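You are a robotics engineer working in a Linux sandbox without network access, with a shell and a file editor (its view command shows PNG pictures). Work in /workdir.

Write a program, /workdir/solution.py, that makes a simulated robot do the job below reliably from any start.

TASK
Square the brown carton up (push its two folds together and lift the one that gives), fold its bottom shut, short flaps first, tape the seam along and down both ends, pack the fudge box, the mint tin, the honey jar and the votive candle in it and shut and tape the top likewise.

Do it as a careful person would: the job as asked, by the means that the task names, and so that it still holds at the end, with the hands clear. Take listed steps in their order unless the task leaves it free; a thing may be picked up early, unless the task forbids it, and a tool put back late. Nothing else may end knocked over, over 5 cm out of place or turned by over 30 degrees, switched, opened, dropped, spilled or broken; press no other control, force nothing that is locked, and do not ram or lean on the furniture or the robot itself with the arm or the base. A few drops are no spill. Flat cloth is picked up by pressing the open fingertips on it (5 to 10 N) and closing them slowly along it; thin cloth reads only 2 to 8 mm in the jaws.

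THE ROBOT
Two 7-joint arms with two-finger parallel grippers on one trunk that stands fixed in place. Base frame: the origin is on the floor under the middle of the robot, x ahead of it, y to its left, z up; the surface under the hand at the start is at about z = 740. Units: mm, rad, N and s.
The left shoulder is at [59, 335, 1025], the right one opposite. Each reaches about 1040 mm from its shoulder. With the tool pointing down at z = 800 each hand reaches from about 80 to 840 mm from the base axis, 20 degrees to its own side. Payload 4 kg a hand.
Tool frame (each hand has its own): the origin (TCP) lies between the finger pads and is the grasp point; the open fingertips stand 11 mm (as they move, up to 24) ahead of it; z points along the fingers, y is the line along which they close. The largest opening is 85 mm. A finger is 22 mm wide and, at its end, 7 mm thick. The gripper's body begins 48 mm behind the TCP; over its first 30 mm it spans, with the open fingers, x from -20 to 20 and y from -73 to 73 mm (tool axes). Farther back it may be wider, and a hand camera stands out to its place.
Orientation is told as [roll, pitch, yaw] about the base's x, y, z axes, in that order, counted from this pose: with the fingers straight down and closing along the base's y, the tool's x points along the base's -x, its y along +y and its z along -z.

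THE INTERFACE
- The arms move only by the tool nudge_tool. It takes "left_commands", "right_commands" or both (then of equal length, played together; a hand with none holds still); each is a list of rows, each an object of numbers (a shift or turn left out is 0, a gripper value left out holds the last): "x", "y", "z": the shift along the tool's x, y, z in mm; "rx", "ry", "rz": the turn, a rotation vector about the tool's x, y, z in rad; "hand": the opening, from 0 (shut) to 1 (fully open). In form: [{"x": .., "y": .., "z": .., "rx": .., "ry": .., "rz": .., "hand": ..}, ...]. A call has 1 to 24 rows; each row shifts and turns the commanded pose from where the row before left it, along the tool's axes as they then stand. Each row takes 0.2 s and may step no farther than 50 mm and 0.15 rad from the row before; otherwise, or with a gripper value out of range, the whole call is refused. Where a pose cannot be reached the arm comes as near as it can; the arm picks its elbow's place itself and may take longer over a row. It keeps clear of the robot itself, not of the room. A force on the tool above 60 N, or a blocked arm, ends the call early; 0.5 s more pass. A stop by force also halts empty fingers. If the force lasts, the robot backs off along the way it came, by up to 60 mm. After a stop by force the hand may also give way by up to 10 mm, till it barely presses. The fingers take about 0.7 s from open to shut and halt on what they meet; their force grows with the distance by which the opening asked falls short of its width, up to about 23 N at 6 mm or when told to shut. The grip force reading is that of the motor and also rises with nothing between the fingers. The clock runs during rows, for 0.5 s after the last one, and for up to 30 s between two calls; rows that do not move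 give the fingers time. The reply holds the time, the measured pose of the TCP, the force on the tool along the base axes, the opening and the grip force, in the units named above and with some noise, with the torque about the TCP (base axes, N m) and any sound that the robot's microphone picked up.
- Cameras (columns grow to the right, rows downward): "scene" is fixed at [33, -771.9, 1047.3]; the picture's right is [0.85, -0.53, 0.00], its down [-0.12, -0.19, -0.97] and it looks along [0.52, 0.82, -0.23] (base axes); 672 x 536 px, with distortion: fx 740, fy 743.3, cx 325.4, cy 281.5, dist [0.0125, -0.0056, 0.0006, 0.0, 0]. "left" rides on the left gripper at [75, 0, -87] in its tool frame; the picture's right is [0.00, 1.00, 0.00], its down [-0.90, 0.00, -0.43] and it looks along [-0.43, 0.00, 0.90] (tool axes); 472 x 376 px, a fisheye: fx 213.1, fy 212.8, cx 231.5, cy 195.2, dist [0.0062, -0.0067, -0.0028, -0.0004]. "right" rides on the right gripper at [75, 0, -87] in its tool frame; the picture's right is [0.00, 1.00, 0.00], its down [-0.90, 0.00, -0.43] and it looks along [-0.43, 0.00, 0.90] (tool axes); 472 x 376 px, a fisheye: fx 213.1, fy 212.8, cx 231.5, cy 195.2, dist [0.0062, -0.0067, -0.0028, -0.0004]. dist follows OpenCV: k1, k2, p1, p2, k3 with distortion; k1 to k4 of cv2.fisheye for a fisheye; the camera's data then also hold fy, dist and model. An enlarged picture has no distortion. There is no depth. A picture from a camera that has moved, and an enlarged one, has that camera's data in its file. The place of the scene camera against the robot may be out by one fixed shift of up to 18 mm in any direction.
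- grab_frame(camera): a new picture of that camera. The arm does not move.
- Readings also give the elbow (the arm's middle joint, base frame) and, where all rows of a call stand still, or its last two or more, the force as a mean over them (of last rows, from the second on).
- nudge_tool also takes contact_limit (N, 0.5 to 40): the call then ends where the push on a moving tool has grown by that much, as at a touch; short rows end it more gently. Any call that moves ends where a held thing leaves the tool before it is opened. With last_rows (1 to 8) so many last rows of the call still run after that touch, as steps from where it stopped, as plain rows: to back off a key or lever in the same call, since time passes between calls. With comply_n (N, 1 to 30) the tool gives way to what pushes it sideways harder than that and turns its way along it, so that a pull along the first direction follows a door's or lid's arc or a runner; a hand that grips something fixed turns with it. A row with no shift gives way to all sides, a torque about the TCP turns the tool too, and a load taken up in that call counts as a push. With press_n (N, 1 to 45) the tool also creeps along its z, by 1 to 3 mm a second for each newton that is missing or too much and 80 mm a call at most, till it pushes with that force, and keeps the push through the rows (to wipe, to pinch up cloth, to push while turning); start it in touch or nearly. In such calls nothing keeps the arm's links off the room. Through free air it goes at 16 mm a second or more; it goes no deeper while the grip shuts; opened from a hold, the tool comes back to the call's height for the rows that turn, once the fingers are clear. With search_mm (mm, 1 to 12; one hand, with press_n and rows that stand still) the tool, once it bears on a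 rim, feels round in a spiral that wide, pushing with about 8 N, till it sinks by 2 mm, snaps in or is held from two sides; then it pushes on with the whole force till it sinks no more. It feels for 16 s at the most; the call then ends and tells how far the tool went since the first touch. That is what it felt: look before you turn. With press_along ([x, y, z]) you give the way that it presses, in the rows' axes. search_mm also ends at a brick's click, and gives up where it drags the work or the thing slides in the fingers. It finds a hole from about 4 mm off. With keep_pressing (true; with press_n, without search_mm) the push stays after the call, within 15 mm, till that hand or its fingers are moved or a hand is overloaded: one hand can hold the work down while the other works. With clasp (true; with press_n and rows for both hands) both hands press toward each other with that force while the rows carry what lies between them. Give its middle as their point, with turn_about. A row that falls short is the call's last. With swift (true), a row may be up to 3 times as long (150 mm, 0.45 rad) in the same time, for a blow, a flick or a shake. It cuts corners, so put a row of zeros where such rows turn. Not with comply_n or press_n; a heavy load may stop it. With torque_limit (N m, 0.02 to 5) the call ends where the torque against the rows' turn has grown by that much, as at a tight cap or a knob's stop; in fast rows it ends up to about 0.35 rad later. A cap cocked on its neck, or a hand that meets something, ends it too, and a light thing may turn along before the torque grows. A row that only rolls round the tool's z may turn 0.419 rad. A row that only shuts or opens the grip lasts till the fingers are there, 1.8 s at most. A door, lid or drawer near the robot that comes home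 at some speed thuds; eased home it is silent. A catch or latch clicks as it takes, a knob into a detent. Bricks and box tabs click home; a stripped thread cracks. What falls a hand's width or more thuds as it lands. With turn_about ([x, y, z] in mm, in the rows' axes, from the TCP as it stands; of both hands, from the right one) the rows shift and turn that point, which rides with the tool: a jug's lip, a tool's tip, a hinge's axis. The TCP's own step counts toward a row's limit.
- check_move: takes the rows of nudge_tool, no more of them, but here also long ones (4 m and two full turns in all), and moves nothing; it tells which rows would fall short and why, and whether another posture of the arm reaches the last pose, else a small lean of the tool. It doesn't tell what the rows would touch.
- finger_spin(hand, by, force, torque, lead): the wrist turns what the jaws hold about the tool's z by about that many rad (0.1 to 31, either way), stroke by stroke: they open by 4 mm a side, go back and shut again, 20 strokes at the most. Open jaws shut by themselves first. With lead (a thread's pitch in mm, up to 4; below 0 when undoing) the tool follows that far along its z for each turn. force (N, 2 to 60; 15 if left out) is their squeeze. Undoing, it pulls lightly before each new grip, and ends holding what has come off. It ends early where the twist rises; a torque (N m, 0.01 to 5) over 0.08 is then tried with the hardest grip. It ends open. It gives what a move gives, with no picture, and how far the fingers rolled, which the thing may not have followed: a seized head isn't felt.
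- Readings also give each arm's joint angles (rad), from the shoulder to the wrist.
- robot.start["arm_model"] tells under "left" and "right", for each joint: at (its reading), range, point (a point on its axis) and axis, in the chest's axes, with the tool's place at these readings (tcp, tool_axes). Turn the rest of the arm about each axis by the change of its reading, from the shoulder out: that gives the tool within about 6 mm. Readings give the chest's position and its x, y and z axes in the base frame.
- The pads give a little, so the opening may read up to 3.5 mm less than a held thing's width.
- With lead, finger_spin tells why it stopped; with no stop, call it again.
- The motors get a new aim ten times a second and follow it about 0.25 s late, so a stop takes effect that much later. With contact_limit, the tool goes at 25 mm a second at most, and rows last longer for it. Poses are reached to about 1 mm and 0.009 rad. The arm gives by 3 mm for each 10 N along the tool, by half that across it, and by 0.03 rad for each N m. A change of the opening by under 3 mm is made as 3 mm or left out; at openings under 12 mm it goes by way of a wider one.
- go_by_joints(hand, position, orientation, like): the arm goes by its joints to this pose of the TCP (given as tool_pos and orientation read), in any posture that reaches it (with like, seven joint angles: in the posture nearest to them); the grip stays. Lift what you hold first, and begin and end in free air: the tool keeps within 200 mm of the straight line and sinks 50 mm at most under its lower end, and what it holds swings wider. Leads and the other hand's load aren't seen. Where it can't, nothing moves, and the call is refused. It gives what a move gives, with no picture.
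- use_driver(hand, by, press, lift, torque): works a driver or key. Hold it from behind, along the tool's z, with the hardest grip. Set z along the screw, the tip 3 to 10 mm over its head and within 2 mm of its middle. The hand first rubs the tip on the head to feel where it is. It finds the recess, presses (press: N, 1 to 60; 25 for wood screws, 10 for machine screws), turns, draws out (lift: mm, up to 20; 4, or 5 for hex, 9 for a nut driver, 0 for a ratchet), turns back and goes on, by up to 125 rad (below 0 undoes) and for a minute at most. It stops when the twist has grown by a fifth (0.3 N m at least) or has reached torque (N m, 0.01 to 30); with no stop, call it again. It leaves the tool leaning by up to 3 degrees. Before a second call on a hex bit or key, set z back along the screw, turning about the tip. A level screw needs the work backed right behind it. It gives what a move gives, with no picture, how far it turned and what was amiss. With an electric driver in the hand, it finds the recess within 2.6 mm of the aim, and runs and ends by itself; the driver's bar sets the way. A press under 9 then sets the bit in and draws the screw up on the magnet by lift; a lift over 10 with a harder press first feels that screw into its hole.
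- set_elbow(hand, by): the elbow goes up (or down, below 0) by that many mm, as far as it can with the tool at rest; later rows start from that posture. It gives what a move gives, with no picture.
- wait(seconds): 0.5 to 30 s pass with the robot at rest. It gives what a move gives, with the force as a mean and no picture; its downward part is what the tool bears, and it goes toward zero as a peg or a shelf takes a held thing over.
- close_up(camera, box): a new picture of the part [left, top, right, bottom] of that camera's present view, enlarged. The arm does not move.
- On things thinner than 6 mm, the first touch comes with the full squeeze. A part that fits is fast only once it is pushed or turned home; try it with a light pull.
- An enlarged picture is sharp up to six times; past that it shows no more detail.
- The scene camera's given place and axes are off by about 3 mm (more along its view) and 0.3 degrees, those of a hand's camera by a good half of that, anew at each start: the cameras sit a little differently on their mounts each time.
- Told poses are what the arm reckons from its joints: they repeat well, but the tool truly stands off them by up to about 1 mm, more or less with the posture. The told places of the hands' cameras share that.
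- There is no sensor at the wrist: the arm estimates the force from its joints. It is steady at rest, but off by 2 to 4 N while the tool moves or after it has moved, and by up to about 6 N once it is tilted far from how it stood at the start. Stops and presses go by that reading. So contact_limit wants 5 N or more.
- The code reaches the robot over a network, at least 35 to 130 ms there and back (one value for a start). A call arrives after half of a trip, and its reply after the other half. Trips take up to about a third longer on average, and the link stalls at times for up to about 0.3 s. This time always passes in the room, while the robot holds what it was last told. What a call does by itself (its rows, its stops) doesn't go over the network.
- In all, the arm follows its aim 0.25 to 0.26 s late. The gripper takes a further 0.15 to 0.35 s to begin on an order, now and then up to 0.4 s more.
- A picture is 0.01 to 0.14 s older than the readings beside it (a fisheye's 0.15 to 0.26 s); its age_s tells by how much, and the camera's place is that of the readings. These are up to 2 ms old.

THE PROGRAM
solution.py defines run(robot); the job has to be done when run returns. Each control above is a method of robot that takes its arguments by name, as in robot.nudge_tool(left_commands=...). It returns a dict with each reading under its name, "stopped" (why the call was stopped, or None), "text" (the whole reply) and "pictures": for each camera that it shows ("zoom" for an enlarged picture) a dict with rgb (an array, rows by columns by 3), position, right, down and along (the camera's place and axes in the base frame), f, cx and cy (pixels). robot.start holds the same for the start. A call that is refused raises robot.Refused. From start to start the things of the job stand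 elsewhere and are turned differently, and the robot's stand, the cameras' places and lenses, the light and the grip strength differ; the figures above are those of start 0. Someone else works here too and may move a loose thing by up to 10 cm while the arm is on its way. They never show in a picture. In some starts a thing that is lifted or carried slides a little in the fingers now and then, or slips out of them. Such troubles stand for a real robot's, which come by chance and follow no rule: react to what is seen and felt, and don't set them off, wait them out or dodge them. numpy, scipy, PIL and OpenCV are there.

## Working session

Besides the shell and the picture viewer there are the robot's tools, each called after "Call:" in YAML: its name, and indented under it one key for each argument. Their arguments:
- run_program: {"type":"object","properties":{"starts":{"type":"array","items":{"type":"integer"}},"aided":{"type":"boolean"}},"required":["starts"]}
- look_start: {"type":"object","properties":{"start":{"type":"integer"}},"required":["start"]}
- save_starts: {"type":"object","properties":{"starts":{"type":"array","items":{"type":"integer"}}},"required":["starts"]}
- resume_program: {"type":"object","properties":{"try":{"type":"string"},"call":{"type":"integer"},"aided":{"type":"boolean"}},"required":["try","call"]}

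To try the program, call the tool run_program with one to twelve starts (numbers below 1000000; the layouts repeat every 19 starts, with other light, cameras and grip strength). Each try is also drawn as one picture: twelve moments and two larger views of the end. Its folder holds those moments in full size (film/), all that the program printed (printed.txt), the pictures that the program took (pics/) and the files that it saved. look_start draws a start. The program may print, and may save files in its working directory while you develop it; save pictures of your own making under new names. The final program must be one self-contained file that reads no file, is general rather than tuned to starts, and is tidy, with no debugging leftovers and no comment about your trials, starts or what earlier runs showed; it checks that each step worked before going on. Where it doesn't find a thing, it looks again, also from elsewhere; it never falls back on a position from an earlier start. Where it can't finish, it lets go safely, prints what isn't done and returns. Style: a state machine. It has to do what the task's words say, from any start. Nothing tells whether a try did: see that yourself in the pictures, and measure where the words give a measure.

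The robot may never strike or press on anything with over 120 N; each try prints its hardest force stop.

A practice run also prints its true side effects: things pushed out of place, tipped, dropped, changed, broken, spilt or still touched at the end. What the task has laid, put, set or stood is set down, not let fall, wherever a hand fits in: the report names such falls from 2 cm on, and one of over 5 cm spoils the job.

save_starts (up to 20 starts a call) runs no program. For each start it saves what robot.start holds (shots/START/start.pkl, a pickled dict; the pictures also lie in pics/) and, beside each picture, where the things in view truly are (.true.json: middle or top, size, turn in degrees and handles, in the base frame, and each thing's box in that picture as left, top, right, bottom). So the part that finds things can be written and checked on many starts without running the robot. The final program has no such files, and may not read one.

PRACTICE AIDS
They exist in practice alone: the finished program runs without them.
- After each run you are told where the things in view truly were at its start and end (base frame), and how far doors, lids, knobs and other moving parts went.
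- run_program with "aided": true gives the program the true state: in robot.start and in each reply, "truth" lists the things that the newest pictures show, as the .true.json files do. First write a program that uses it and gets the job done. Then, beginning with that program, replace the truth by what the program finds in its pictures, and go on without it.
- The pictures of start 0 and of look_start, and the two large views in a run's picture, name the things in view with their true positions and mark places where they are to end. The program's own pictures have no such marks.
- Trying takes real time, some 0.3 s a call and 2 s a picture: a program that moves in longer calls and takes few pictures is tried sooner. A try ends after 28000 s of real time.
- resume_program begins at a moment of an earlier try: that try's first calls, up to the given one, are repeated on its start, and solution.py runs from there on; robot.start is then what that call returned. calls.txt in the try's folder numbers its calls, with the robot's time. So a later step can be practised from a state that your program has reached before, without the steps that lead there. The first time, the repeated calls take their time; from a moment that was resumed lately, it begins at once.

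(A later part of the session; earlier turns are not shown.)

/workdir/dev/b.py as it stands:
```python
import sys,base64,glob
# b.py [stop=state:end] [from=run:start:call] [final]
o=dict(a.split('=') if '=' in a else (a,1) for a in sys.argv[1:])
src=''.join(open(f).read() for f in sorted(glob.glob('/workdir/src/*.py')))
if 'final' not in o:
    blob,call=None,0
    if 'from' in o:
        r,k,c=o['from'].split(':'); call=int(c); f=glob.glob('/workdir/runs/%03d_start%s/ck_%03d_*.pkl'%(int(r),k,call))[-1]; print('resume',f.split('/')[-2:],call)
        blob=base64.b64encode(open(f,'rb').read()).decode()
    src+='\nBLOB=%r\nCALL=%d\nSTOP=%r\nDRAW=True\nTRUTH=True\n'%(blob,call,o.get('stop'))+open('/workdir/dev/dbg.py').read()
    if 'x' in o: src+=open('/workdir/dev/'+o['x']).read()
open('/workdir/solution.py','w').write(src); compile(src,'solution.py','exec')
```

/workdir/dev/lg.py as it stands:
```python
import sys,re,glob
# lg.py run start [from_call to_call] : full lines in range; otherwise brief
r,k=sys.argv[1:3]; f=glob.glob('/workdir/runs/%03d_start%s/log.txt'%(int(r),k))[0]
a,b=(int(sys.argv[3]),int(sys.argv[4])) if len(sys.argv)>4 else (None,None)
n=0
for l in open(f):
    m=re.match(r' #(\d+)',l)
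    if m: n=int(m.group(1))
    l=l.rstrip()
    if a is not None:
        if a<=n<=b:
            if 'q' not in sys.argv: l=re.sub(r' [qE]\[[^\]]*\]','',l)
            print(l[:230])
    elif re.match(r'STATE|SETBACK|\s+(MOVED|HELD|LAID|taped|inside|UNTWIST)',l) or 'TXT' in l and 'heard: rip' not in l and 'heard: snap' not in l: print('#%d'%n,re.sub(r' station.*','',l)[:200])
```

```bash
cd /workdir; grep -E "STATE|fit| (carry|look_down):" runs/062_start46/log.txt | head -14 | sed -E 's/ C\(.*//; s/F\[[^]]*\] //g' | cut -c1-200; grep -E " carry:" runs/061_start46/log.txt | head -1 | sed -E 's/ C\(.*//; s/F\[[^]]*\] //g'; grep -E " turn_over:" runs/059_start41/log.txt | head -1 | sed -E 's/ C\(.*//; s/F\[[^]]*\] //g'
```

```text
STATE stand_back bottom call 230 carton [ 486.3 -103.1   27.2] station [ 440. -200.    0.]
 #231 t60 look_down:979  L e[-0 0 0] g85 q[-0.8 0.1 -1.1 1.7 0.1 1.4 -0.4] E[93 375 1442] R e[-1 0 -1] g85 q[0.9 0.3 0.4 1.6 -0.1 1.3 -0.5] E[141 -243 1428]  y0 t0 
   fit roof_shape [ 484.8 -134.5    1.    22.9   58.7] s0.21 d [ 0.7 10.5  0.5  0.8 19.9]
   fit roof_shape [ 449.9 -169.6  -89.2   88.1   88.1] s0.55 d [0.2 0.3 0.2 1.3 1. ]
 #234 t63 look_down:979  L e[0 0 -0] g85 q[-0.5 0.2 -1.1 1.7 0.2 1.4 -0.7] E[140 384 1434] R e[1 0 1] g85 q[0.9 -0.0 0.4 1.6 0.0 1.6 -0.5] E[65 -333 1446]  y0 t0 
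   fit roof_shape [ 442.4 -175.8  -90.1   83.9   82.2] s0.69 d [0.2 0.3 0.2 1.4 1.5]
   fit roof_shape [ 442.4 -175.8   89.9   82.3   83.8] s0.69 d [0.2 0.3 0.2 1.5 1.4]
 #237 t68 carry:1187  L e[18 125 201] g0 q[1.1 0.5 -0.4 1.5 0.8 1.5 -2.6] E[142 163 1402] R e[-88 5 225] g0 q[-0.1 0.9 -0.8 0.7 0.1 2.1 0.6] E[383 -374 1291]
STATE stand_back bottom call 240 carton [ 442.4 -175.8   89.9] station [ 440. -200.    0.]
 #241 t74 look_down:979  L e[0 0 1] g85 q[-0.5 0.3 -1.2 1.6 0.3 1.4 -0.7] E[149 393 1431] R e[-0 0 -0] g85 q[-0.1 0.1 -0.6 1.7 0.1 1.3 -0.6] E[114 -340 1442]
   fit roof_shape [ 443.9 -175.5   89.9   86.2   87.2] s0.62 d [0.5 0.4 0.2 1.5 1.4]
   fit roof_shape [ 444.7 -219.2   90.4   87.1   86.3] s0.65 d [0.3 0.4 0.2 1.3 1.3]
 #244 t78 carry:1187  L e[-93 182 206] g0 q[0.3 1.1 -0.8 0.4 0.2 2.0 0.2] E[404 214 1238] R e[22 14 192] g0 q[-0.0 -0.2 -0.9 2.2 0.4 1.0 -1.9] E[-43 -335 1433]
STATE stand_back bottom call 249 carton [ 444.7 -219.2  -89.6] station [ 440. -200.    0.]
 #234 t430 carry:1176  L e[-12 37 195] g0 q[-1.0 0.7 -1.4 2.3 -1.0 0.3 0.0] E[180 552 1362] R e[-11 3 193] g0 q[-0.4 1.1 -0.7 0.7 -0.3 2.1 -0.1] E[409 -469 1215]
 #127 t255 turn_over:1179  L e[-1 0 -0] g0 q[-0.5 1.5 -1.1 2.2 0.2 -0.3 -0.1] E[424 536 1074] R e[1 1 -0] g0 q[-1.0 1.3 -0.7 1.4 -0.2 1.4 0.7] E[275 -666 1160]
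```

Call:
resume_program:
  try: "061_start46"
  call: 230
  aided: true

```text
start 46: the program ran to its end; ended at 580 s after 79 calls; force stops 0; side effects: none; picture: runs/063_start46/film.png
truly, at the start (base frame, mm): brown carton middle [385.0, -75.0, 742.0], turned -90.0 degrees; fudge box middle [570.0, 153.0, 755.0], turned -160.0 degrees; brown carton inside top [340.0, -75.0, 818.0], turned -90.0 degrees; mint tin middle [381.0, 174.0, 752.0], turned -168.0 degrees; honey jar middle [494.0, 275.0, 761.0], turned 158.0 degrees; votive candle middle [243.0, 197.0, 759.0], turned -108.0 degrees; brown carton back top flap middle [474.0, -225.0, 751.0], turned to 0.0 degrees (shut 90.0, open 0.0); leaflet middle [729.0, -150.0, 873.0], turned -90.0 degrees; brown carton front top flap middle [474.0, -75.0, 742.0], turned to 0.0 degrees (shut 90.0, open 0.0); brown carton back wall middle [385.0, -225.0, 751.0], turned to 178.0 degrees (shut 90.0, open 0.0); brown carton left top flap middle [470.0, -40.0, 748.0], turned to 0.0 degrees (shut 90.0, open 0.0); brown carton left wall middle [385.0, -40.0, 748.0], turned to 2.0 degrees (shut 90.0, open 0.0); brown carton back bottom flap middle [296.0, -225.0, 751.0], turned to 0.0 degrees (shut 90.0, open 0.0); brown carton front bottom flap middle [296.0, -75.0, 742.0], turned to 0.0 degrees (shut 90.0, open 0.0); brown carton left bottom flap middle [300.0, -40.0, 748.0], turned to 0.0 degrees (shut 90.0, open 0.0); green tape gun middle [389.0, -491.0, 769.0], turned 10.0 degrees
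truly, at the end (base frame, mm): brown carton middle [365.0, -200.0, 866.0], turned -89.0 degrees; fudge box middle [570.0, 153.0, 755.0], turned -160.0 degrees; brown carton inside top [442.0, -199.0, 911.0], turned -89.0 degrees; mint tin middle [381.0, 174.0, 752.0], turned -168.0 degrees; honey jar middle [494.0, 275.0, 761.0], turned 158.0 degrees; votive candle middle [243.0, 197.0, 759.0], turned -108.0 degrees; brown carton right wall middle [443.0, -312.0, 866.0], turned to 89.1 degrees (shut 90.0, open 0.0); brown carton left wall middle [441.0, -88.0, 866.0], turned to 89.1 degrees (shut 90.0, open 0.0); brown carton right bottom flap middle [443.0, -273.0, 912.0], turned to 91.9 degrees (shut 90.0, open 0.0); brown carton left bottom flap middle [440.0, -126.0, 913.0], turned to 91.0 degrees (shut 90.0, open 0.0); green tape gun middle [394.0, -493.0, 769.0], turned 11.0 degrees; brown carton right top flap middle [443.0, -311.0, 782.0], turned to 0.4 degrees (shut 90.0, open 0.0); brown carton left top flap middle [441.0, -88.0, 782.0], turned to -0.0 degrees (shut 90.0, open 0.0); brown carton front bottom flap middle [403.0, -199.0, 917.0], turned to 90.3 degrees (shut 90.0, open 0.0); brown carton back bottom flap middle [481.0, -200.0, 917.0], turned to 90.4 degrees (shut 90.0, open 0.0); brown carton back wall middle [519.0, -200.0, 866.0], turned to 90.9 degrees (shut 90.0, open 0.0)
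truly, parts that move: brown carton back top flap turns from 90 (shut) to 0 (open) degrees: 0 at the start, 0 to 1.9 on the way, 1.7 at the end; brown carton front top flap turns from 90 (shut) to 0 (open) degrees: 0 at the start, 0 to 1 on the way, 0.4 at the end; brown carton back wall turns from 90 (shut) to 0 (open) degrees: 178 at the start, 90.7 to 178 on the way, 90.9 at the end; brown carton left top flap turns from 90 (shut) to 0 (open) degrees: 0 at the start, 0 to 0 on the way, -0 at the end; brown carton left wall turns from 90 (shut) to 0 (open) degrees: 2 at the start, 2 to 89.3 on the way, 89.1 at the end; brown carton back bottom flap turns from 90 (shut) to 0 (open) degrees: 0 at the start, 0 to 90.4 on the way, 90.4 at the end; brown carton front bottom flap turns from 90 (shut) to 0 (open) degrees: 0 at the start, 0 to 90.4 on the way, 90.3 at the end; brown carton left bottom flap turns from 90 (shut) to 0 (open) degrees: 0 at the start, 0 to 91 on the way, 91 at the end
Not done: turn the carton over, pack the fudge box, pack the mint tin, pack the honey jar, pack the votive candle, fold the top shut, tape the top
```

```bash
cd /workdir; python3 dev/lg.py 63 46 | cut -c1-130 | head -20; grep -E " (carry|squeeze):" runs/063_start46/log.txt | sed -E 's/ [qE]\[[^]]*\]//g' | cut -c1-130 | head -6;  grep -E " lay_tape:" runs/063_start46/log.txt | grep " R " | sed -E 's/ C\(.*//' | cut -c1-160 | tail -12
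```

```text
#0 STATE stand_back bottom call 230 carton [ 486.3 -103.1   27.2]
#244 STATE spot_gun bottom call 244 carton [ 440.9 -200.2    0.3]
#247 STATE tape bottom call 247 carton [ 440.9 -200.2    0.3]
#255     HELD green tape gun [-68.7  18.    6.1] tilt 0
#260     HELD green tape gun [-59.1  17.2  58.4] tilt 46
#281     TXT right hand out of reach, approached as far as the arm can: row 1
#283     TXT right hand out of reach, approached as far as the arm can: row 1
#293     HELD green tape gun [-69.8  17.    9.3] tilt 1
#294     LAID green tape gun None [ 394. -493.  769.] yaw 11.0 tilt 0
#297 STATE check_tape bottom call 297 carton [ 440.2 -200.     0.1]
#299    UNTWIST right [1.873, -0.103, 2.574, 1.595, 0.059, 1.464, 0.695]
#309    taped 1.00
#309    taped 1.00
#309    taped 1.00
#309 STATE turn_over bottom call 309 carton [ 441.8 -200.2    0.7]
 #234 t430 carry:1187  L F[-2 3 0] e[-1 -1 1] g0 R F[-2 1 -1] e[-1 1 -1] g0 C(488 -106 866) y27 t90 fb=51 lb=89 rb=92 rw=87
 #238 t433 squeeze:1172  L F[-3 6 1] e[-2 2 -1] g0 R F[4 -5 -1] e[2 -4 -0] g0 C(488 -106 866) y28 t90 bb=47 fb=51 lb=89 rb=92 rw=8
 #239 t436 carry:1190  L F[-1 5 1] e[1 3 -1] g0 R F[0 -6 0] e[1 -4 -0] g0 C(442 -200 876) y0 t90 fb=51 lb=89 rb=92 rw=89
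 #240 t438 carry:1191  L F[-1 -2 0] e[0 0 -1] g0 R F[0 0 -0] e[1 -1 -0] g0 C(441 -200 866) y0 t90 lb=89 rb=92 rw=89
 #241 t439 carry:1193  L F[-0 -1 -0] e[0 1 -1] g0 R F[0 -1 1] e[1 -1 0] g0 C(441 -200 866) y0 t90 bb=47 fb=51 lb=89 rb=92 rw=89
 #276 t505 lay_tape:1511  R F[1 -2 7] e[0 -0 3] g22 q[-0.8 -0.1 -0.0 2.1 -1.0 1.1 1.1] E[27 -300 1443]
 #277 t507 lay_tape:1512  R F[1 -2 6] e[1 -0 3] g22 q[-0.8 -0.2 -0.1 2.1 -0.9 0.9 1.0] E[-12 -264 1434]
 #280 t515 lay_tape:1516  R F[1 -1 8] e[1 0 3] g22 q[-1.0 -0.6 -0.9 2.0 -0.7 0.8 0.3] E[-85 -132 1367]
 #281 t518 lay_tape:1517  R F[1 -0 7] e[1 0 3] g22 q[-0.1 -0.3 -0.6 2.0 0.2 0.6 -0.7] E[-54 -325 1430]
 #282 t521 lay_tape:1516  R F[0 -1 1] e[2 1 1] g22 q[0.5 0.5 -1.1 1.5 1.2 1.8 -1.4] E[237 -238 1395]
 #283 t523 lay_tape:1517  R F[1 -1 1] e[2 0 1] g22 q[0.8 0.4 -0.5 1.5 1.0 1.6 -1.3] E[167 -228 1419]
 #284 t525 lay_tape:1518  R F[1 0 0] e[2 1 1] g22 q[1.1 0.8 -0.3 1.1 1.2 1.9 -1.1] E[193 -66 1324]
 #285 t527 lay_tape:1521  R F[1 5 0] e[1 5 2] g22 q[1.1 0.8 -0.3 1.2 1.1 1.8 -1.1] E[187 -62 1323]
 #286 t529 lay_tape:1524  R F[1 4 1] e[0 4 2] g22 q[1.1 0.8 -0.3 1.2 1.1 1.8 -1.2] E[189 -56 1317]
 #287 t531 lay_tape:1525  R F[1 -1 -0] e[2 0 2] g22 q[1.0 0.5 -0.3 1.5 1.0 1.5 -1.4] E[166 -182 1404]
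 #288 t533 lay_tape:1526  R F[0 -1 1] e[3 0 1] g22 q[1.0 0.5 -0.3 1.4 1.0 1.5 -1.3] E[170 -160 1393]
 #289 t535 lay_tape:1527  R F[0 -0 -1] e[1 -1 0] g22 q[0.7 -0.5 0.6 1.8 0.2 1.0 -0.2] E[-79 -459 1400]
```

```bash
cd /workdir && wc src/*.py && python3 dev/b.py && wc solution.py && ls runs | tail -5 && cat src/a_base.py
```

```text
  329  1794 12560 src/a_base.py
  299  1963 15790 src/b_vision.py
  235  1221 11049 src/c_motion.py
  832  4609 42611 src/d_job.py
 1695  9587 82010 total
 1809 10100 88397 solution.py
059_start49
060_start40
061_start46
062_start46
063_start46
"""Square up a flat carton, tape its bottom, pack four goods into it and tape its top.

Lengths are in mm, angles in degrees and forces in N. A waypoint is (position, orientation)
or (position, orientation, opening). The job is the state machine in class Job.
"""
import math
import re
from collections import Counter, namedtuple
from contextlib import suppress
from functools import partial
from itertools import product, zip_longest

import cv2
import numpy as np
from scipy.spatial import ConvexHull
from scipy.spatial.transform import Rotation

X, Y, Z = np.eye(3)
HANDS = ("left", "right")
SIDE = {"left": 1, "right": -1}
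TABLE = 740.0
FULL_OPENING = 85.0
TOOL_AT_REST = np.diag([-1.0, 1.0, -1.0])
CAMERA_OUT, CAMERA_BACK = 75.0, 87.0
UPPER_ARM, FOREARM, WRIST_BACK = 420.0, 315.0, 309.0
FULL_BEND = 108.0
USUAL_POSTURE = [0.0, 0.3, 0.0, 1.5, 0.0, 1.3, 0.0]
EASY_REACH, FULL_REACH = (300.0, 660.0), (280.0, 705.0)

BOARD = 3.5
FLAP = 75.0
HALF_LENGTH, HALF_WIDTH, HALF_TUBE = 113.5, 78.5, 125.5
FLAT_HALF_LENGTH, FLAT_THICKNESS = 185.0, 10.0
TOP = {"bottom": TABLE + 180.0, "top": TABLE + 106.0}

# Where the gun's handle is held, and how steeply the gun then hangs.
Hold = namedtuple("Hold", "point droop")
MIDDLE_HOLD, END_HOLD = Hold(np.array([-70.0, -17.0, 0.0]), 42.0), Hold(np.array([-130.0, -17.0, 0.0]), 62.0)
GUN_ROLL = np.array([35.0, 7.5, 0.0])
GUN_ROLLER = np.array([141.0, -50.0, 0.0])
GUN_HANG = (-59.0, 17.5, 60.5, 45.4)

# How the gun can rest: its turn about its length, its nose's rise and its middle's height.
GUN_RESTS = {"flat": (0, 0, 29.0), "flipped": (180, 4, 27.0),
             "on its roller": (90, 7, 46.0), "on its roll": (-90, 21, 48.0)}

# Up to the height that is shiny, a good mirrors the table. The slot is (across, along) in the
# carton. To keep clear of the walls the hand tilts across the carton and leans along it.
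Good = namedtuple("Good", "name length width height shiny slot tilt lean")
GOODS = (
    Good("fudge box", 92.0, 50.0, 30.0, 0.0, (-27.0, 14.0), -17.0, 11.0),
    Good("mint tin", None, 52.0, 25.0, 15.0, (-14.0, -68.0), -10.0, 15.0),
    Good("honey jar", None, 44.0, 42.0, 0.0, (30.0, 26.0), 19.0, 7.0),
    Good("votive candle", None, 44.0, 39.0, 0.0, (30.0, -32.0), 19.0, 7.0),
)

# How the carton is opened: its angle, how far it is rolled on the table, the squeeze, where its
# lowest fold lies, how far the backing finger reaches past its fold, and both fingers' leans.
Bend = namedtuple("Bend", "opened rolled squeeze hinge overlap back_lean lift_lean")
LIFTING = ((8, 8, 14, -35, 0, 0, 4), (12, 12, 10, -35, 0, 0, 4), (20, 20, 6, -37, 0, 0, 4))
OPENING = ((25, 12, 6, -45, 0, 0, 4), (30, 0, 5, -55, 0, 0, 4), (45, 0, 4, -65, 2, 8, 4),
           (60, 0, 4, -75, 6, 16, 6), (75, 0, 4, -75, 12, 20, 14), (90, 2, 4, -75, 20, 22, 28),
           (105, 15, 4, -75, 20, 20, 32), (120, 30, 4, -75, 20, 18, 32), (130, 40, 4, -75, 20, 15, 32),
           (135, 45, 7, -75, 20, 15, 32))
EASING = ((120, 30, 3, -75, 20, 18, 32), (105, 15, 2, -75, 20, 20, 32), (90, 3, 0, -75, 20, 22, 30),
          (75, 3, -3, -75, 20, 22, 25))

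# A colour is a stretch in (log R/G, log G/B) relative to the table's, a radius about it,
# and a range of log brightness.
COLOURS = {
    "table": ((0.0, 0.0), (0.02, 0.02), 0.10, (-1.6, 1.0)),
    "card": ((0.36, 0.12), (0.54, 0.55), 0.14, (-2.0, 1.0)),
    "tape": ((0.54, 0.58), (0.64, 0.90), 0.20, (-1.6, 1.0)),
    "handle": ((-0.28, 0.15), (-0.42, 0.24), 0.16, (-1.6, 0.3)),
    "rubber": ((0.15, -0.20), (0.20, -0.05), 0.25, (-4.0, -0.8)),
    "paper": ((0.16, -0.16), (0.22, -0.07), 0.12, (-0.4, 1.0)),
    "fudge box": ((0.45, -0.10), (1.30, -0.18), 0.18, (-2.0, 0.5)),
    "mint tin": ((-0.25, 0.27), (-1.20, 0.58), 0.22, (-1.4, 0.6)),
    "honey jar": ((0.36, 0.65), (0.44, 1.00), 0.20, (-1.4, 0.6)),
    "votive candle": ((0.17, -0.14), (0.23, -0.03), 0.12, (-0.1, 1.0)),
}


class Setback(Exception):
    """A step did not work."""


class OutOfReach(Setback):
    """An arm fell short of its waypoint."""


# ---------------------------------------------------------------- geometry

def vec(*values):
    return np.array(values, float)


def norm(v):
    return float(np.linalg.norm(v))


def unit(v):
    return np.asarray(v, float) / np.linalg.norm(v, axis=-1, keepdims=True)


def sin(degrees):
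    return math.sin(math.radians(degrees))


def cos(degrees):
    return math.cos(math.radians(degrees))


def wrap(degrees, period=360.0):
    return (degrees + period / 2) % period - period / 2


def heading(degrees):
    return vec(cos(degrees), sin(degrees), 0)


def bearing(v):
    return math.degrees(math.atan2(v[1], v[0]))


def turn(axis, degrees):
    return cv2.Rodrigues(unit(axis) * math.radians(degrees))[0]


def frame(z, x):
    """The tool's axes with the fingers along z and the camera towards x."""
    z = unit(z)
    x = unit(x - z * (x @ z))
    return np.column_stack([x, np.cross(z, x), z])


def finger_length(opening):
    """How far the fingertips stand ahead of the TCP."""
    return math.sqrt(56.8 ** 2 - (37.06 - (FULL_OPENING - opening) / 2) ** 2) - 32.04


def tip_at(point, axes, opening=0.0):
    """The waypoint that has the fingertips at the point."""
    return point - axes[:, 2] * finger_length(opening), axes, opening


def raised(waypoint, height):
    return (waypoint[0] + Z * height, *waypoint[1:])


def lack(value, wanted):
    return np.maximum(0.0, wanted - value)


class Place:
    """A spot on the table, with the axes n (at the yaw) and t (to the left of n)."""

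    def __init__(self, x, y, yaw=0.0):
        self.x, self.y, self.yaw = float(x), float(y), float(yaw)
        self.n, self.t = heading(yaw), heading(yaw + 90)
        self.foot = vec(x, y, 0)

    @property
    def values(self):
        return self.x, self.y, self.yaw

    def at(self, n, t, z):
        return self.foot + self.n * n + self.t * t + Z * z

    def world(self, points):
        return self.foot + np.asarray(points, float) @ np.array([self.n, self.t, Z])

    def local(self, points):
        return (points - self.foot) @ np.column_stack([self.n, self.t, Z])

    def towards(self, other, share):
        return Place(*(a + (b - a) * share for a, b in zip(self.values, other.values)))

    def close_to(self, other, distance, angle):
        return norm(self.foot - other.foot) <= distance and abs(wrap(self.yaw - other.yaw, 180)) <= angle


# ---------------------------------------------------------------- shapes
# A shape is a function of (x, y, yaw, ...) that gives convex parts as (points, colour).

def slab(ns, ts, zs):
    return np.array([(n, t, z) for n in ns for t in ts for z in zs], float)


def block(half_n, half_t, z0, z1):
    return slab((-half_n, half_n), (-half_t, half_t), (z0, z1))


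def drum(centre, radius, z0, z1):
    return np.array([centre + heading(a) * radius + Z * z
                     for a in range(0, 360, 10) for z in (z0, z1)])


def flat_shape(x, y, yaw):
    return [(Place(x, y, yaw).world(block(half_n, half_t, TABLE, TABLE + FLAT_THICKNESS)), "card")
            for half_n, half_t in ((HALF_TUBE, FLAT_HALF_LENGTH - 3), (HALF_TUBE - FLAP, FLAT_HALF_LENGTH))]


def tube_shape(x, y, yaw, height, skew):
    """The squared carton on its side; the place is that of its upper face."""
    points = block(HALF_TUBE, HALF_LENGTH, TABLE, TABLE + height)
    points[:, 1] += (TABLE + height - points[:, 2]) * sin(skew)
    return [(Place(x, y, yaw).world(points), "card")]


def open_shape(end):
    """The standing carton with all four upper flaps up."""
    rim = TOP[end] + FLAP - BOARD

    def shape(x, y, yaw, skew=0.0):
        points = np.vstack([block(HALF_WIDTH, HALF_LENGTH, TABLE, TOP[end] - 2 * BOARD),
                            block(HALF_WIDTH, HALF_LENGTH - 6, rim, rim),
                            block(HALF_WIDTH - 6, HALF_LENGTH, rim - BOARD, rim - BOARD)])
        points[:, 1] += points[:, 0] * sin(skew)
        return [(Place(x, y, yaw).world(points), "card")]
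    return shape


def roof_shape(end):
    """The standing carton with its short flaps down and its long flaps at two angles."""
    hinge = TOP[end] - BOARD

    def shape(x, y, yaw, far=90.0, near=90.0):
        parts = [block(HALF_WIDTH, HALF_LENGTH, TABLE, hinge - 1)]
        for side, angle in ((1, far), (-1, near)):
            parts.append(np.array([
                (side * (HALF_WIDTH - BOARD - r * sin(angle) + d * cos(angle)), t,
                 hinge + r * cos(angle) + d * sin(angle))
                for r in (0, FLAP) for d in (0, BOARD) for t in (3.5 - HALF_LENGTH, HALF_LENGTH - 3.5)]))
        return [(Place(x, y, yaw).world(part), "card") for part in parts]
    return shape


# A form of the carton: its shape, that shape's further values, and its outline from above.
Form = namedtuple("Form", "name shape extra half_sizes level")
FLAT = Form("flat", flat_shape, (), (HALF_TUBE, FLAT_HALF_LENGTH), TABLE + FLAT_THICKNESS)
TUBE = Form("squared up", tube_shape, (2 * HALF_WIDTH, 0.0), (HALF_TUBE, HALF_LENGTH), TABLE + 2 * HALF_WIDTH)


def open_form(end):
    return Form("open", open_shape(end), (0.0,), (HALF_WIDTH, HALF_LENGTH), TOP[end] + FLAP - BOARD)


def roof_form(end, angle):
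    return Form("folded", roof_shape(end), (angle, angle), (HALF_WIDTH, HALF_LENGTH), TOP[end])


def good_shape(good):
    if good.length:
        points = block(good.length / 2, good.width / 2, TABLE, TABLE + good.height)
    else:
        points = drum(0 * X, good.width / 2, TABLE + good.shiny, TABLE + good.height)
    return lambda x, y, yaw=0.0: [(Place(x, y, yaw).world(points), "not table")]


GUN_PARTS = ((drum(GUN_ROLL, 54, -24, 24), "tape"),
             (slab((-153, -22), (-27, -7), (-16, 16)), "handle"),
             (drum(GUN_ROLLER, 12, -27, 27), "rubber"))
HELD_GUN_PARTS = ((np.vstack([GUN_PARTS[0][0], drum(GUN_ROLLER, 12, -24, 24)]), "tape"), GUN_PARTS[1])
GUN_PLATE = np.array([(n, t, z) for n, t in ((-40, 21), (66, 21), (148, -47), (140, -57), (-40, -35))
                      for z in (-29, -25)], float)


def rested(points, rest):
    """Points of the gun in the frame of the place where it rests in that way."""
    roll, rise, height = GUN_RESTS[rest]
    return points @ (turn(Y, -rise) @ turn(X, roll)).T + Z * (TABLE + height)


def gun_shape(rest):
    """The resting gun. Its plate is a mirror, of no colour, and only hides other parts."""
    parts = GUN_PARTS if rest == "flat" else (*GUN_PARTS, (GUN_PLATE, None))
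    return lambda x, y, yaw: [(Place(x, y, yaw).world(rested(points, rest)), colour) for points, colour in parts]


def handle_shape(x, y, yaw):
    """The gun lying flat, with only its handle to go by: the side of its roll mirrors the table."""
    return [(points, colour if colour == "handle" else None) for points, colour in gun_shape("flat")(x, y, yaw)]


def gun_axes(droop):
    """The hanging gun's axes in the tool's frame."""
    return np.column_stack([vec(-cos(droop), 0, sin(droop)), Y, vec(-sin(droop), 0, -cos(droop))])


def held_gun_shape(position, axes):
    """The gun in a hand, as a function of its middle in the tool's frame and its droop."""
    def shape(x, y, z, droop):
        return [(position + (points @ gun_axes(droop).T + vec(x, y, z)) @ axes.T, colour)
                for points, colour in HELD_GUN_PARTS]
    return shape


def leaflet_shape(x, y, yaw):
    points = np.vstack([slab((0, 192), (-210, 210), (TABLE,)), slab((136,), (-210, 210), (TABLE + 266,))])
    return [(Place(x, y, yaw).world(points), "paper")]


def hand_balls(opening):
    """Balls (x, y, z, radius) in the tool's frame that hold the hand and its wrist."""
    half, end = opening / 2, finger_length(opening)
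    balls = [(0, 0, -90, 45), (0, 0, -140, 45), (0, 0, -200, 48), (0, 0, -260, 50), (0, 0, -309, 55),
             (78, 0, -90, 22), (-42, 0, -110, 22)]
    for s in (1, -1):
        balls += [(0, s * (half + 3), end - 11, 11), (0, s * (half + 6), end - 30, 13),
                  (0, s * (half * 0.6 + 22), -40, 18), (0, s * (41 + half * 0.3), -72, 20),
                  (60, s * 25, -165, 25)]
    return np.array(balls, float)


class Obstacles:
    """Convex parts to keep a hand clear of."""

    def __init__(self, parts):
        self.faces = [ConvexHull(points).equations for points, _ in parts]

    def distance(self, points):
        return np.min([(points @ f[:, :3].T + f[:, 3]).max(axis=1) for f in self.faces], axis=0)

    def room(self, position, axes, opening=0.0):
        balls = hand_balls(opening)
        return float((self.distance(position + balls[:, :3] @ axes.T) - balls[:, 3]).min())
```

```bash
cd /workdir && cp -r src src_063 && cat src/c_motion.py
```

```text
# ---------------------------------------------------------------- motion

class Arm:
    """What one arm can reach."""

    def __init__(self, start, hand):
        model, chest = start["arm_model"][hand], np.array(start["chest axes"], float)
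        self.shoulder = model["point"][1] @ chest + start["chest position"]
        self.roll_sense = np.sign(np.dot(model["axis"][6], model["tool_axes"][2]))
        self.middle_roll = 12.0 * SIDE[hand]

    def roll(self, position, orientation):
        """How far the wrist is rolled in a pose with the fingers down and the elbow up."""
        roll = bearing(self.wrist(position, orientation)) - bearing(orientation[:, 0])
        return self.middle_roll + wrap(roll - self.middle_roll)

    def wrist(self, position, orientation, *_):
        """Where the wrist is in that pose, from the shoulder."""
        return position - orientation[:, 2] * WRIST_BACK - self.shoulder

    def bend(self, position, orientation, *_):
        """How far the wrist is bent in that pose, with the elbow up."""
        wrist = self.wrist(position, orientation)
        up, _, outward = frame(wrist, Z).T
        along = min(1.0, (wrist @ wrist + FOREARM ** 2 - UPPER_ARM ** 2) / (2 * FOREARM * norm(wrist)))
        forearm = outward * along - up * math.sqrt(max(0.0, 1 - along ** 2))
        return math.degrees(math.acos(np.clip(forearm @ orientation[:, 2], -1, 1)))

    def strain(self, waypoints):
        """By how much the wrist comes too near to the shoulder or too far from it, or bends too far."""
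        distances = [norm(self.wrist(*waypoint)) for waypoint in waypoints]
        return (lack(min(distances), FULL_REACH[0]) + lack(FULL_REACH[1], max(distances))
                + 3 * lack(FULL_BEND, max(self.bend(*waypoint) for waypoint in waypoints)))

    def eased(self, waypoint):
        """The waypoint, shifted level as far as it takes to be within easy reach."""
        wrist = self.wrist(*waypoint)
        level = np.clip(norm(wrist[:2]), *np.sqrt(lack(wrist[2] ** 2, np.square(EASY_REACH))))
        return (waypoint[0] + (level / norm(wrist[:2]) - 1) * wrist * (1, 1, 0), *waypoint[1:])


class Leg:
    """The way between two waypoints: a straight line, a swing of the fingers and a twist about them."""

    def __init__(self, start, end):
        self.start, self.end = start, end
        axis = np.cross(start[1][:, 2], end[1][:, 2])
        self.axis = axis if norm(axis) > 1e-9 else X
        self.swing = math.degrees(math.atan2(norm(axis), start[1][:, 2] @ end[1][:, 2]))
        self.twist = bearing((turn(self.axis, self.swing) @ start[1]).T @ end[1][:, 0])
        self.length = norm(end[0] - start[0])

    @property
    def angle(self):
        return math.hypot(self.swing, self.twist)

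    def pose(self, share):
        return (self.start[0] + (self.end[0] - self.start[0]) * share,
                turn(self.axis, self.swing * share) @ self.start[1] @ turn(Z, self.twist * share), *self.end[2:])


class Hands:
    """Both arms, moved through waypoints in the base frame."""

    def __init__(self, robot):
        self.robot, self.reading = robot, robot.start
        self.arms = {hand: Arm(robot.start, hand) for hand in HANDS}
        self.aim = {hand: self.pose(hand) for hand in HANDS}
        self.zero = {hand: np.zeros(3) for hand in HANDS}
        self.load = dict.fromkeys(HANDS)
        self.table = {}
        self.sounds = []

    def pose(self, hand):
        orientation = Rotation.from_euler("xyz", self.reading[hand + "_orientation"]).as_matrix()
        return np.array(self.reading[hand + "_tool_pos"], float), orientation @ TOOL_AT_REST

    def opening(self, hand):
        return float(np.clip(self.reading[hand + "_width"], 0, FULL_OPENING))

    def force(self, hand):
        """The force on the tool since the last true_up."""
        return np.array(self.reading[hand + "_ft_force"], float) - self.zero[hand]

    def true_up(self, *hands):
        """In free air: take the measured pose for the aim and the measured force for none."""
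        for hand in hands or HANDS:
            position, orientation = self.pose(hand)
            askew = Rotation.from_matrix(orientation.T @ self.aim[hand][1]).magnitude() > 0.015
            self.aim[hand] = position, orientation if askew else self.aim[hand][1]
            self.zero[hand] = np.array(self.reading[hand + "_ft_force"], float)

    def wait(self, seconds):
        self.take(self.robot.wait(seconds=seconds))

    def take(self, reading):
        self.reading = reading
        self.sounds += re.findall(r"heard: ([^\n]*)", reading["text"])

    def heard(self, sound):
        return any(sound in line for line in self.sounds)

    def view(self, hand, picture):
        if hand not in self.table:
            self.table[hand] = table_colour(picture["rgb"])
        return View(picture, self.table[hand], *self.pose(hand), self.opening(hand), bool(self.load[hand]))

    def look(self, *hands):
        self.wait(0.5)
        return [self.view(hand, self.robot.grab_frame(camera=hand)["pictures"][hand]) for hand in hands]

    def grip(self, hand, opening):
        self.go(**{hand: [(*self.aim[hand], opening)]})
        self.wait(0.5)

    def twisted(self, hand):
        """Whether the arm has turned over at its shoulder or its wrist."""
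        return np.abs(self.reading[hand + "_joint angles"])[[2, 4]].max() > 1.7

    def go_by_joints(self, hand, position, orientation):
        """Bring the hand to a pose in free air, with the arm in its usual posture."""
        angles = Rotation.from_matrix(orientation @ TOOL_AT_REST).as_euler("xyz")
        self.take(self.robot.go_by_joints(hand=hand, position=position.tolist(), orientation=angles.tolist(),
                                          like=USUAL_POSTURE))
        self.true_up(hand)

    def lift_elbow(self, hand):
        with suppress(self.robot.Refused):
            self.take(self.robot.set_elbow(hand=hand, by=150))

    def eased(self, hand, waypoint):
        return self.arms[hand].eased(waypoint)

    def strain(self, pairs):
        return sum(self.arms[hand].strain(way) for hand, way in zip(HANDS, zip(*pairs)))

    def shifted(self, hand, shift, *opening):
        return (self.aim[hand][0] + shift, self.aim[hand][1], *opening)

    def both(self, pairs, **options):
        """Go through pairs of (left, right) waypoints."""
        return self.go([pair[0] for pair in pairs], [pair[1] for pair in pairs], **options)

    def go(self, left=(), right=(), step=48.0, spin=8.3, touch=None):
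        """Go through the waypoints, the hands reaching their k-th ones together.

        No row is longer than step or turns by more than spin. With touch, a push of that
        many N ends the move, and the result is False.
        """
        legs = {hand: self.legs(hand, way) for hand, way in zip(HANDS, (left, right)) if len(way)}
        poses = {hand: [] for hand in legs}
        for together in zip_longest(*legs.values()):
            count = max(max(1, math.ceil(max(leg.length / step, leg.angle / spin) - 1e-6))
                        for leg in together if leg)
            for hand, leg in zip(legs, together):
                poses[hand] += [leg.pose((k + 1) / count) if leg else poses[hand][-1] for k in range(count)]
        return self.play(poses, touch)

    def legs(self, hand, way):
        """The legs between the waypoints: the long way round where the wrist's stop is between."""
        arm, legs = self.arms[hand], []
        roll = arm.roll_sense * math.degrees(self.reading[hand + "_joint angles"][6])
        for start, end in zip([self.aim[hand], *way], way):
            leg = Leg(start, end)
            roll += leg.twist
            if end[1][2, 2] < -0.8:
                wanted = arm.roll(*end[:2])
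                turns = round((wanted - roll) / 360)
                if leg.angle > 40:
                    leg.twist, roll = leg.twist + 360 * turns, wanted
                else:
                    roll = wanted - 360 * turns
            legs.append(leg)
        return legs

    def rows(self, hand, poses):
        """The rows that lead from the hand's aim through the poses."""
        rows = []
        for position, orientation, *opening in poses:
            here, axes = self.aim[hand]
            change = [*axes.T @ (position - here), *Rotation.from_matrix(axes.T @ orientation).as_rotvec()]
            rows.append(dict(zip(("x", "y", "z", "rx", "ry", "rz"), map(float, change))))
            if opening:
                rows[-1]["hand"] = min(1.0, opening[0] / FULL_OPENING)
            self.aim[hand] = position, orientation
        return rows

    def play(self, poses, touch):
        """Send the poses, 24 to a call; a row that falls a little short does not end the move."""
        for first in range(0, max(map(len, poses.values()), default=0), 24):
            commands = {hand + "_commands": self.rows(hand, way[first:first + 24]) for hand, way in poses.items()}
            self.take(self.robot.nudge_tool(**commands, **({"contact_limit": touch} if touch else {})))
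            stop = self.reading["stopped"] or ""
            short = re.search(r".*out of reach.*short by (\S+) mm and (\S+) rad.*", self.reading["text"])
            if not (stop or short):
                continue
            aims = self.aim
            self.aim = {hand: self.pose(hand) if stop or hand in poses else aims[hand] for hand in HANDS}
            if touch and "as much as was asked" in stop:
                return False
            if stop and "left the tool" not in stop:
                raise Setback(stop)
            if not stop and (float(short[1]) > 8 or float(short[2]) > 0.05):
                raise OutOfReach(short[0])
            self.wait(0.5)
            self.check_loads()
            played = first + int(re.search(r"row (\d+)", stop or short[0])[1]) - bool(stop)
            return self.go(**{hand: poses[hand][played:] if hand in poses else [aims[hand]] for hand in HANDS},
                           touch=touch)
        self.check_loads()
        return True

    def check_loads(self):
        for hand, load in self.load.items():
            if load and self.opening(hand) < 8:
                self.load[hand] = None
                raise Setback(f"the {load} slipped out of the {hand} hand")


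def above(point, distance, yaw=0.0, opening=FULL_OPENING):
    """The waypoint that has a hand's camera that far over the point."""
    return (point + Z * (distance - CAMERA_BACK) - heading(yaw) * CAMERA_OUT,
            frame(-Z, heading(yaw)), opening)


def clasp(point, along, gap, camera, slant):
    """Both shut hands at the carton's end walls, their fingers slanted about the camera's side."""
    outward, pair = np.cross(camera, along), []
    for side in (1, -1):
        axes = frame(-side * along * cos(slant) - outward * sin(slant), camera)
        upper_edge = 7 * (outward * cos(slant) - side * along * sin(slant))
        pair.append(tip_at(point + side * along * (HALF_LENGTH + gap) + 7 * outward - upper_edge, axes))
    return pair
```

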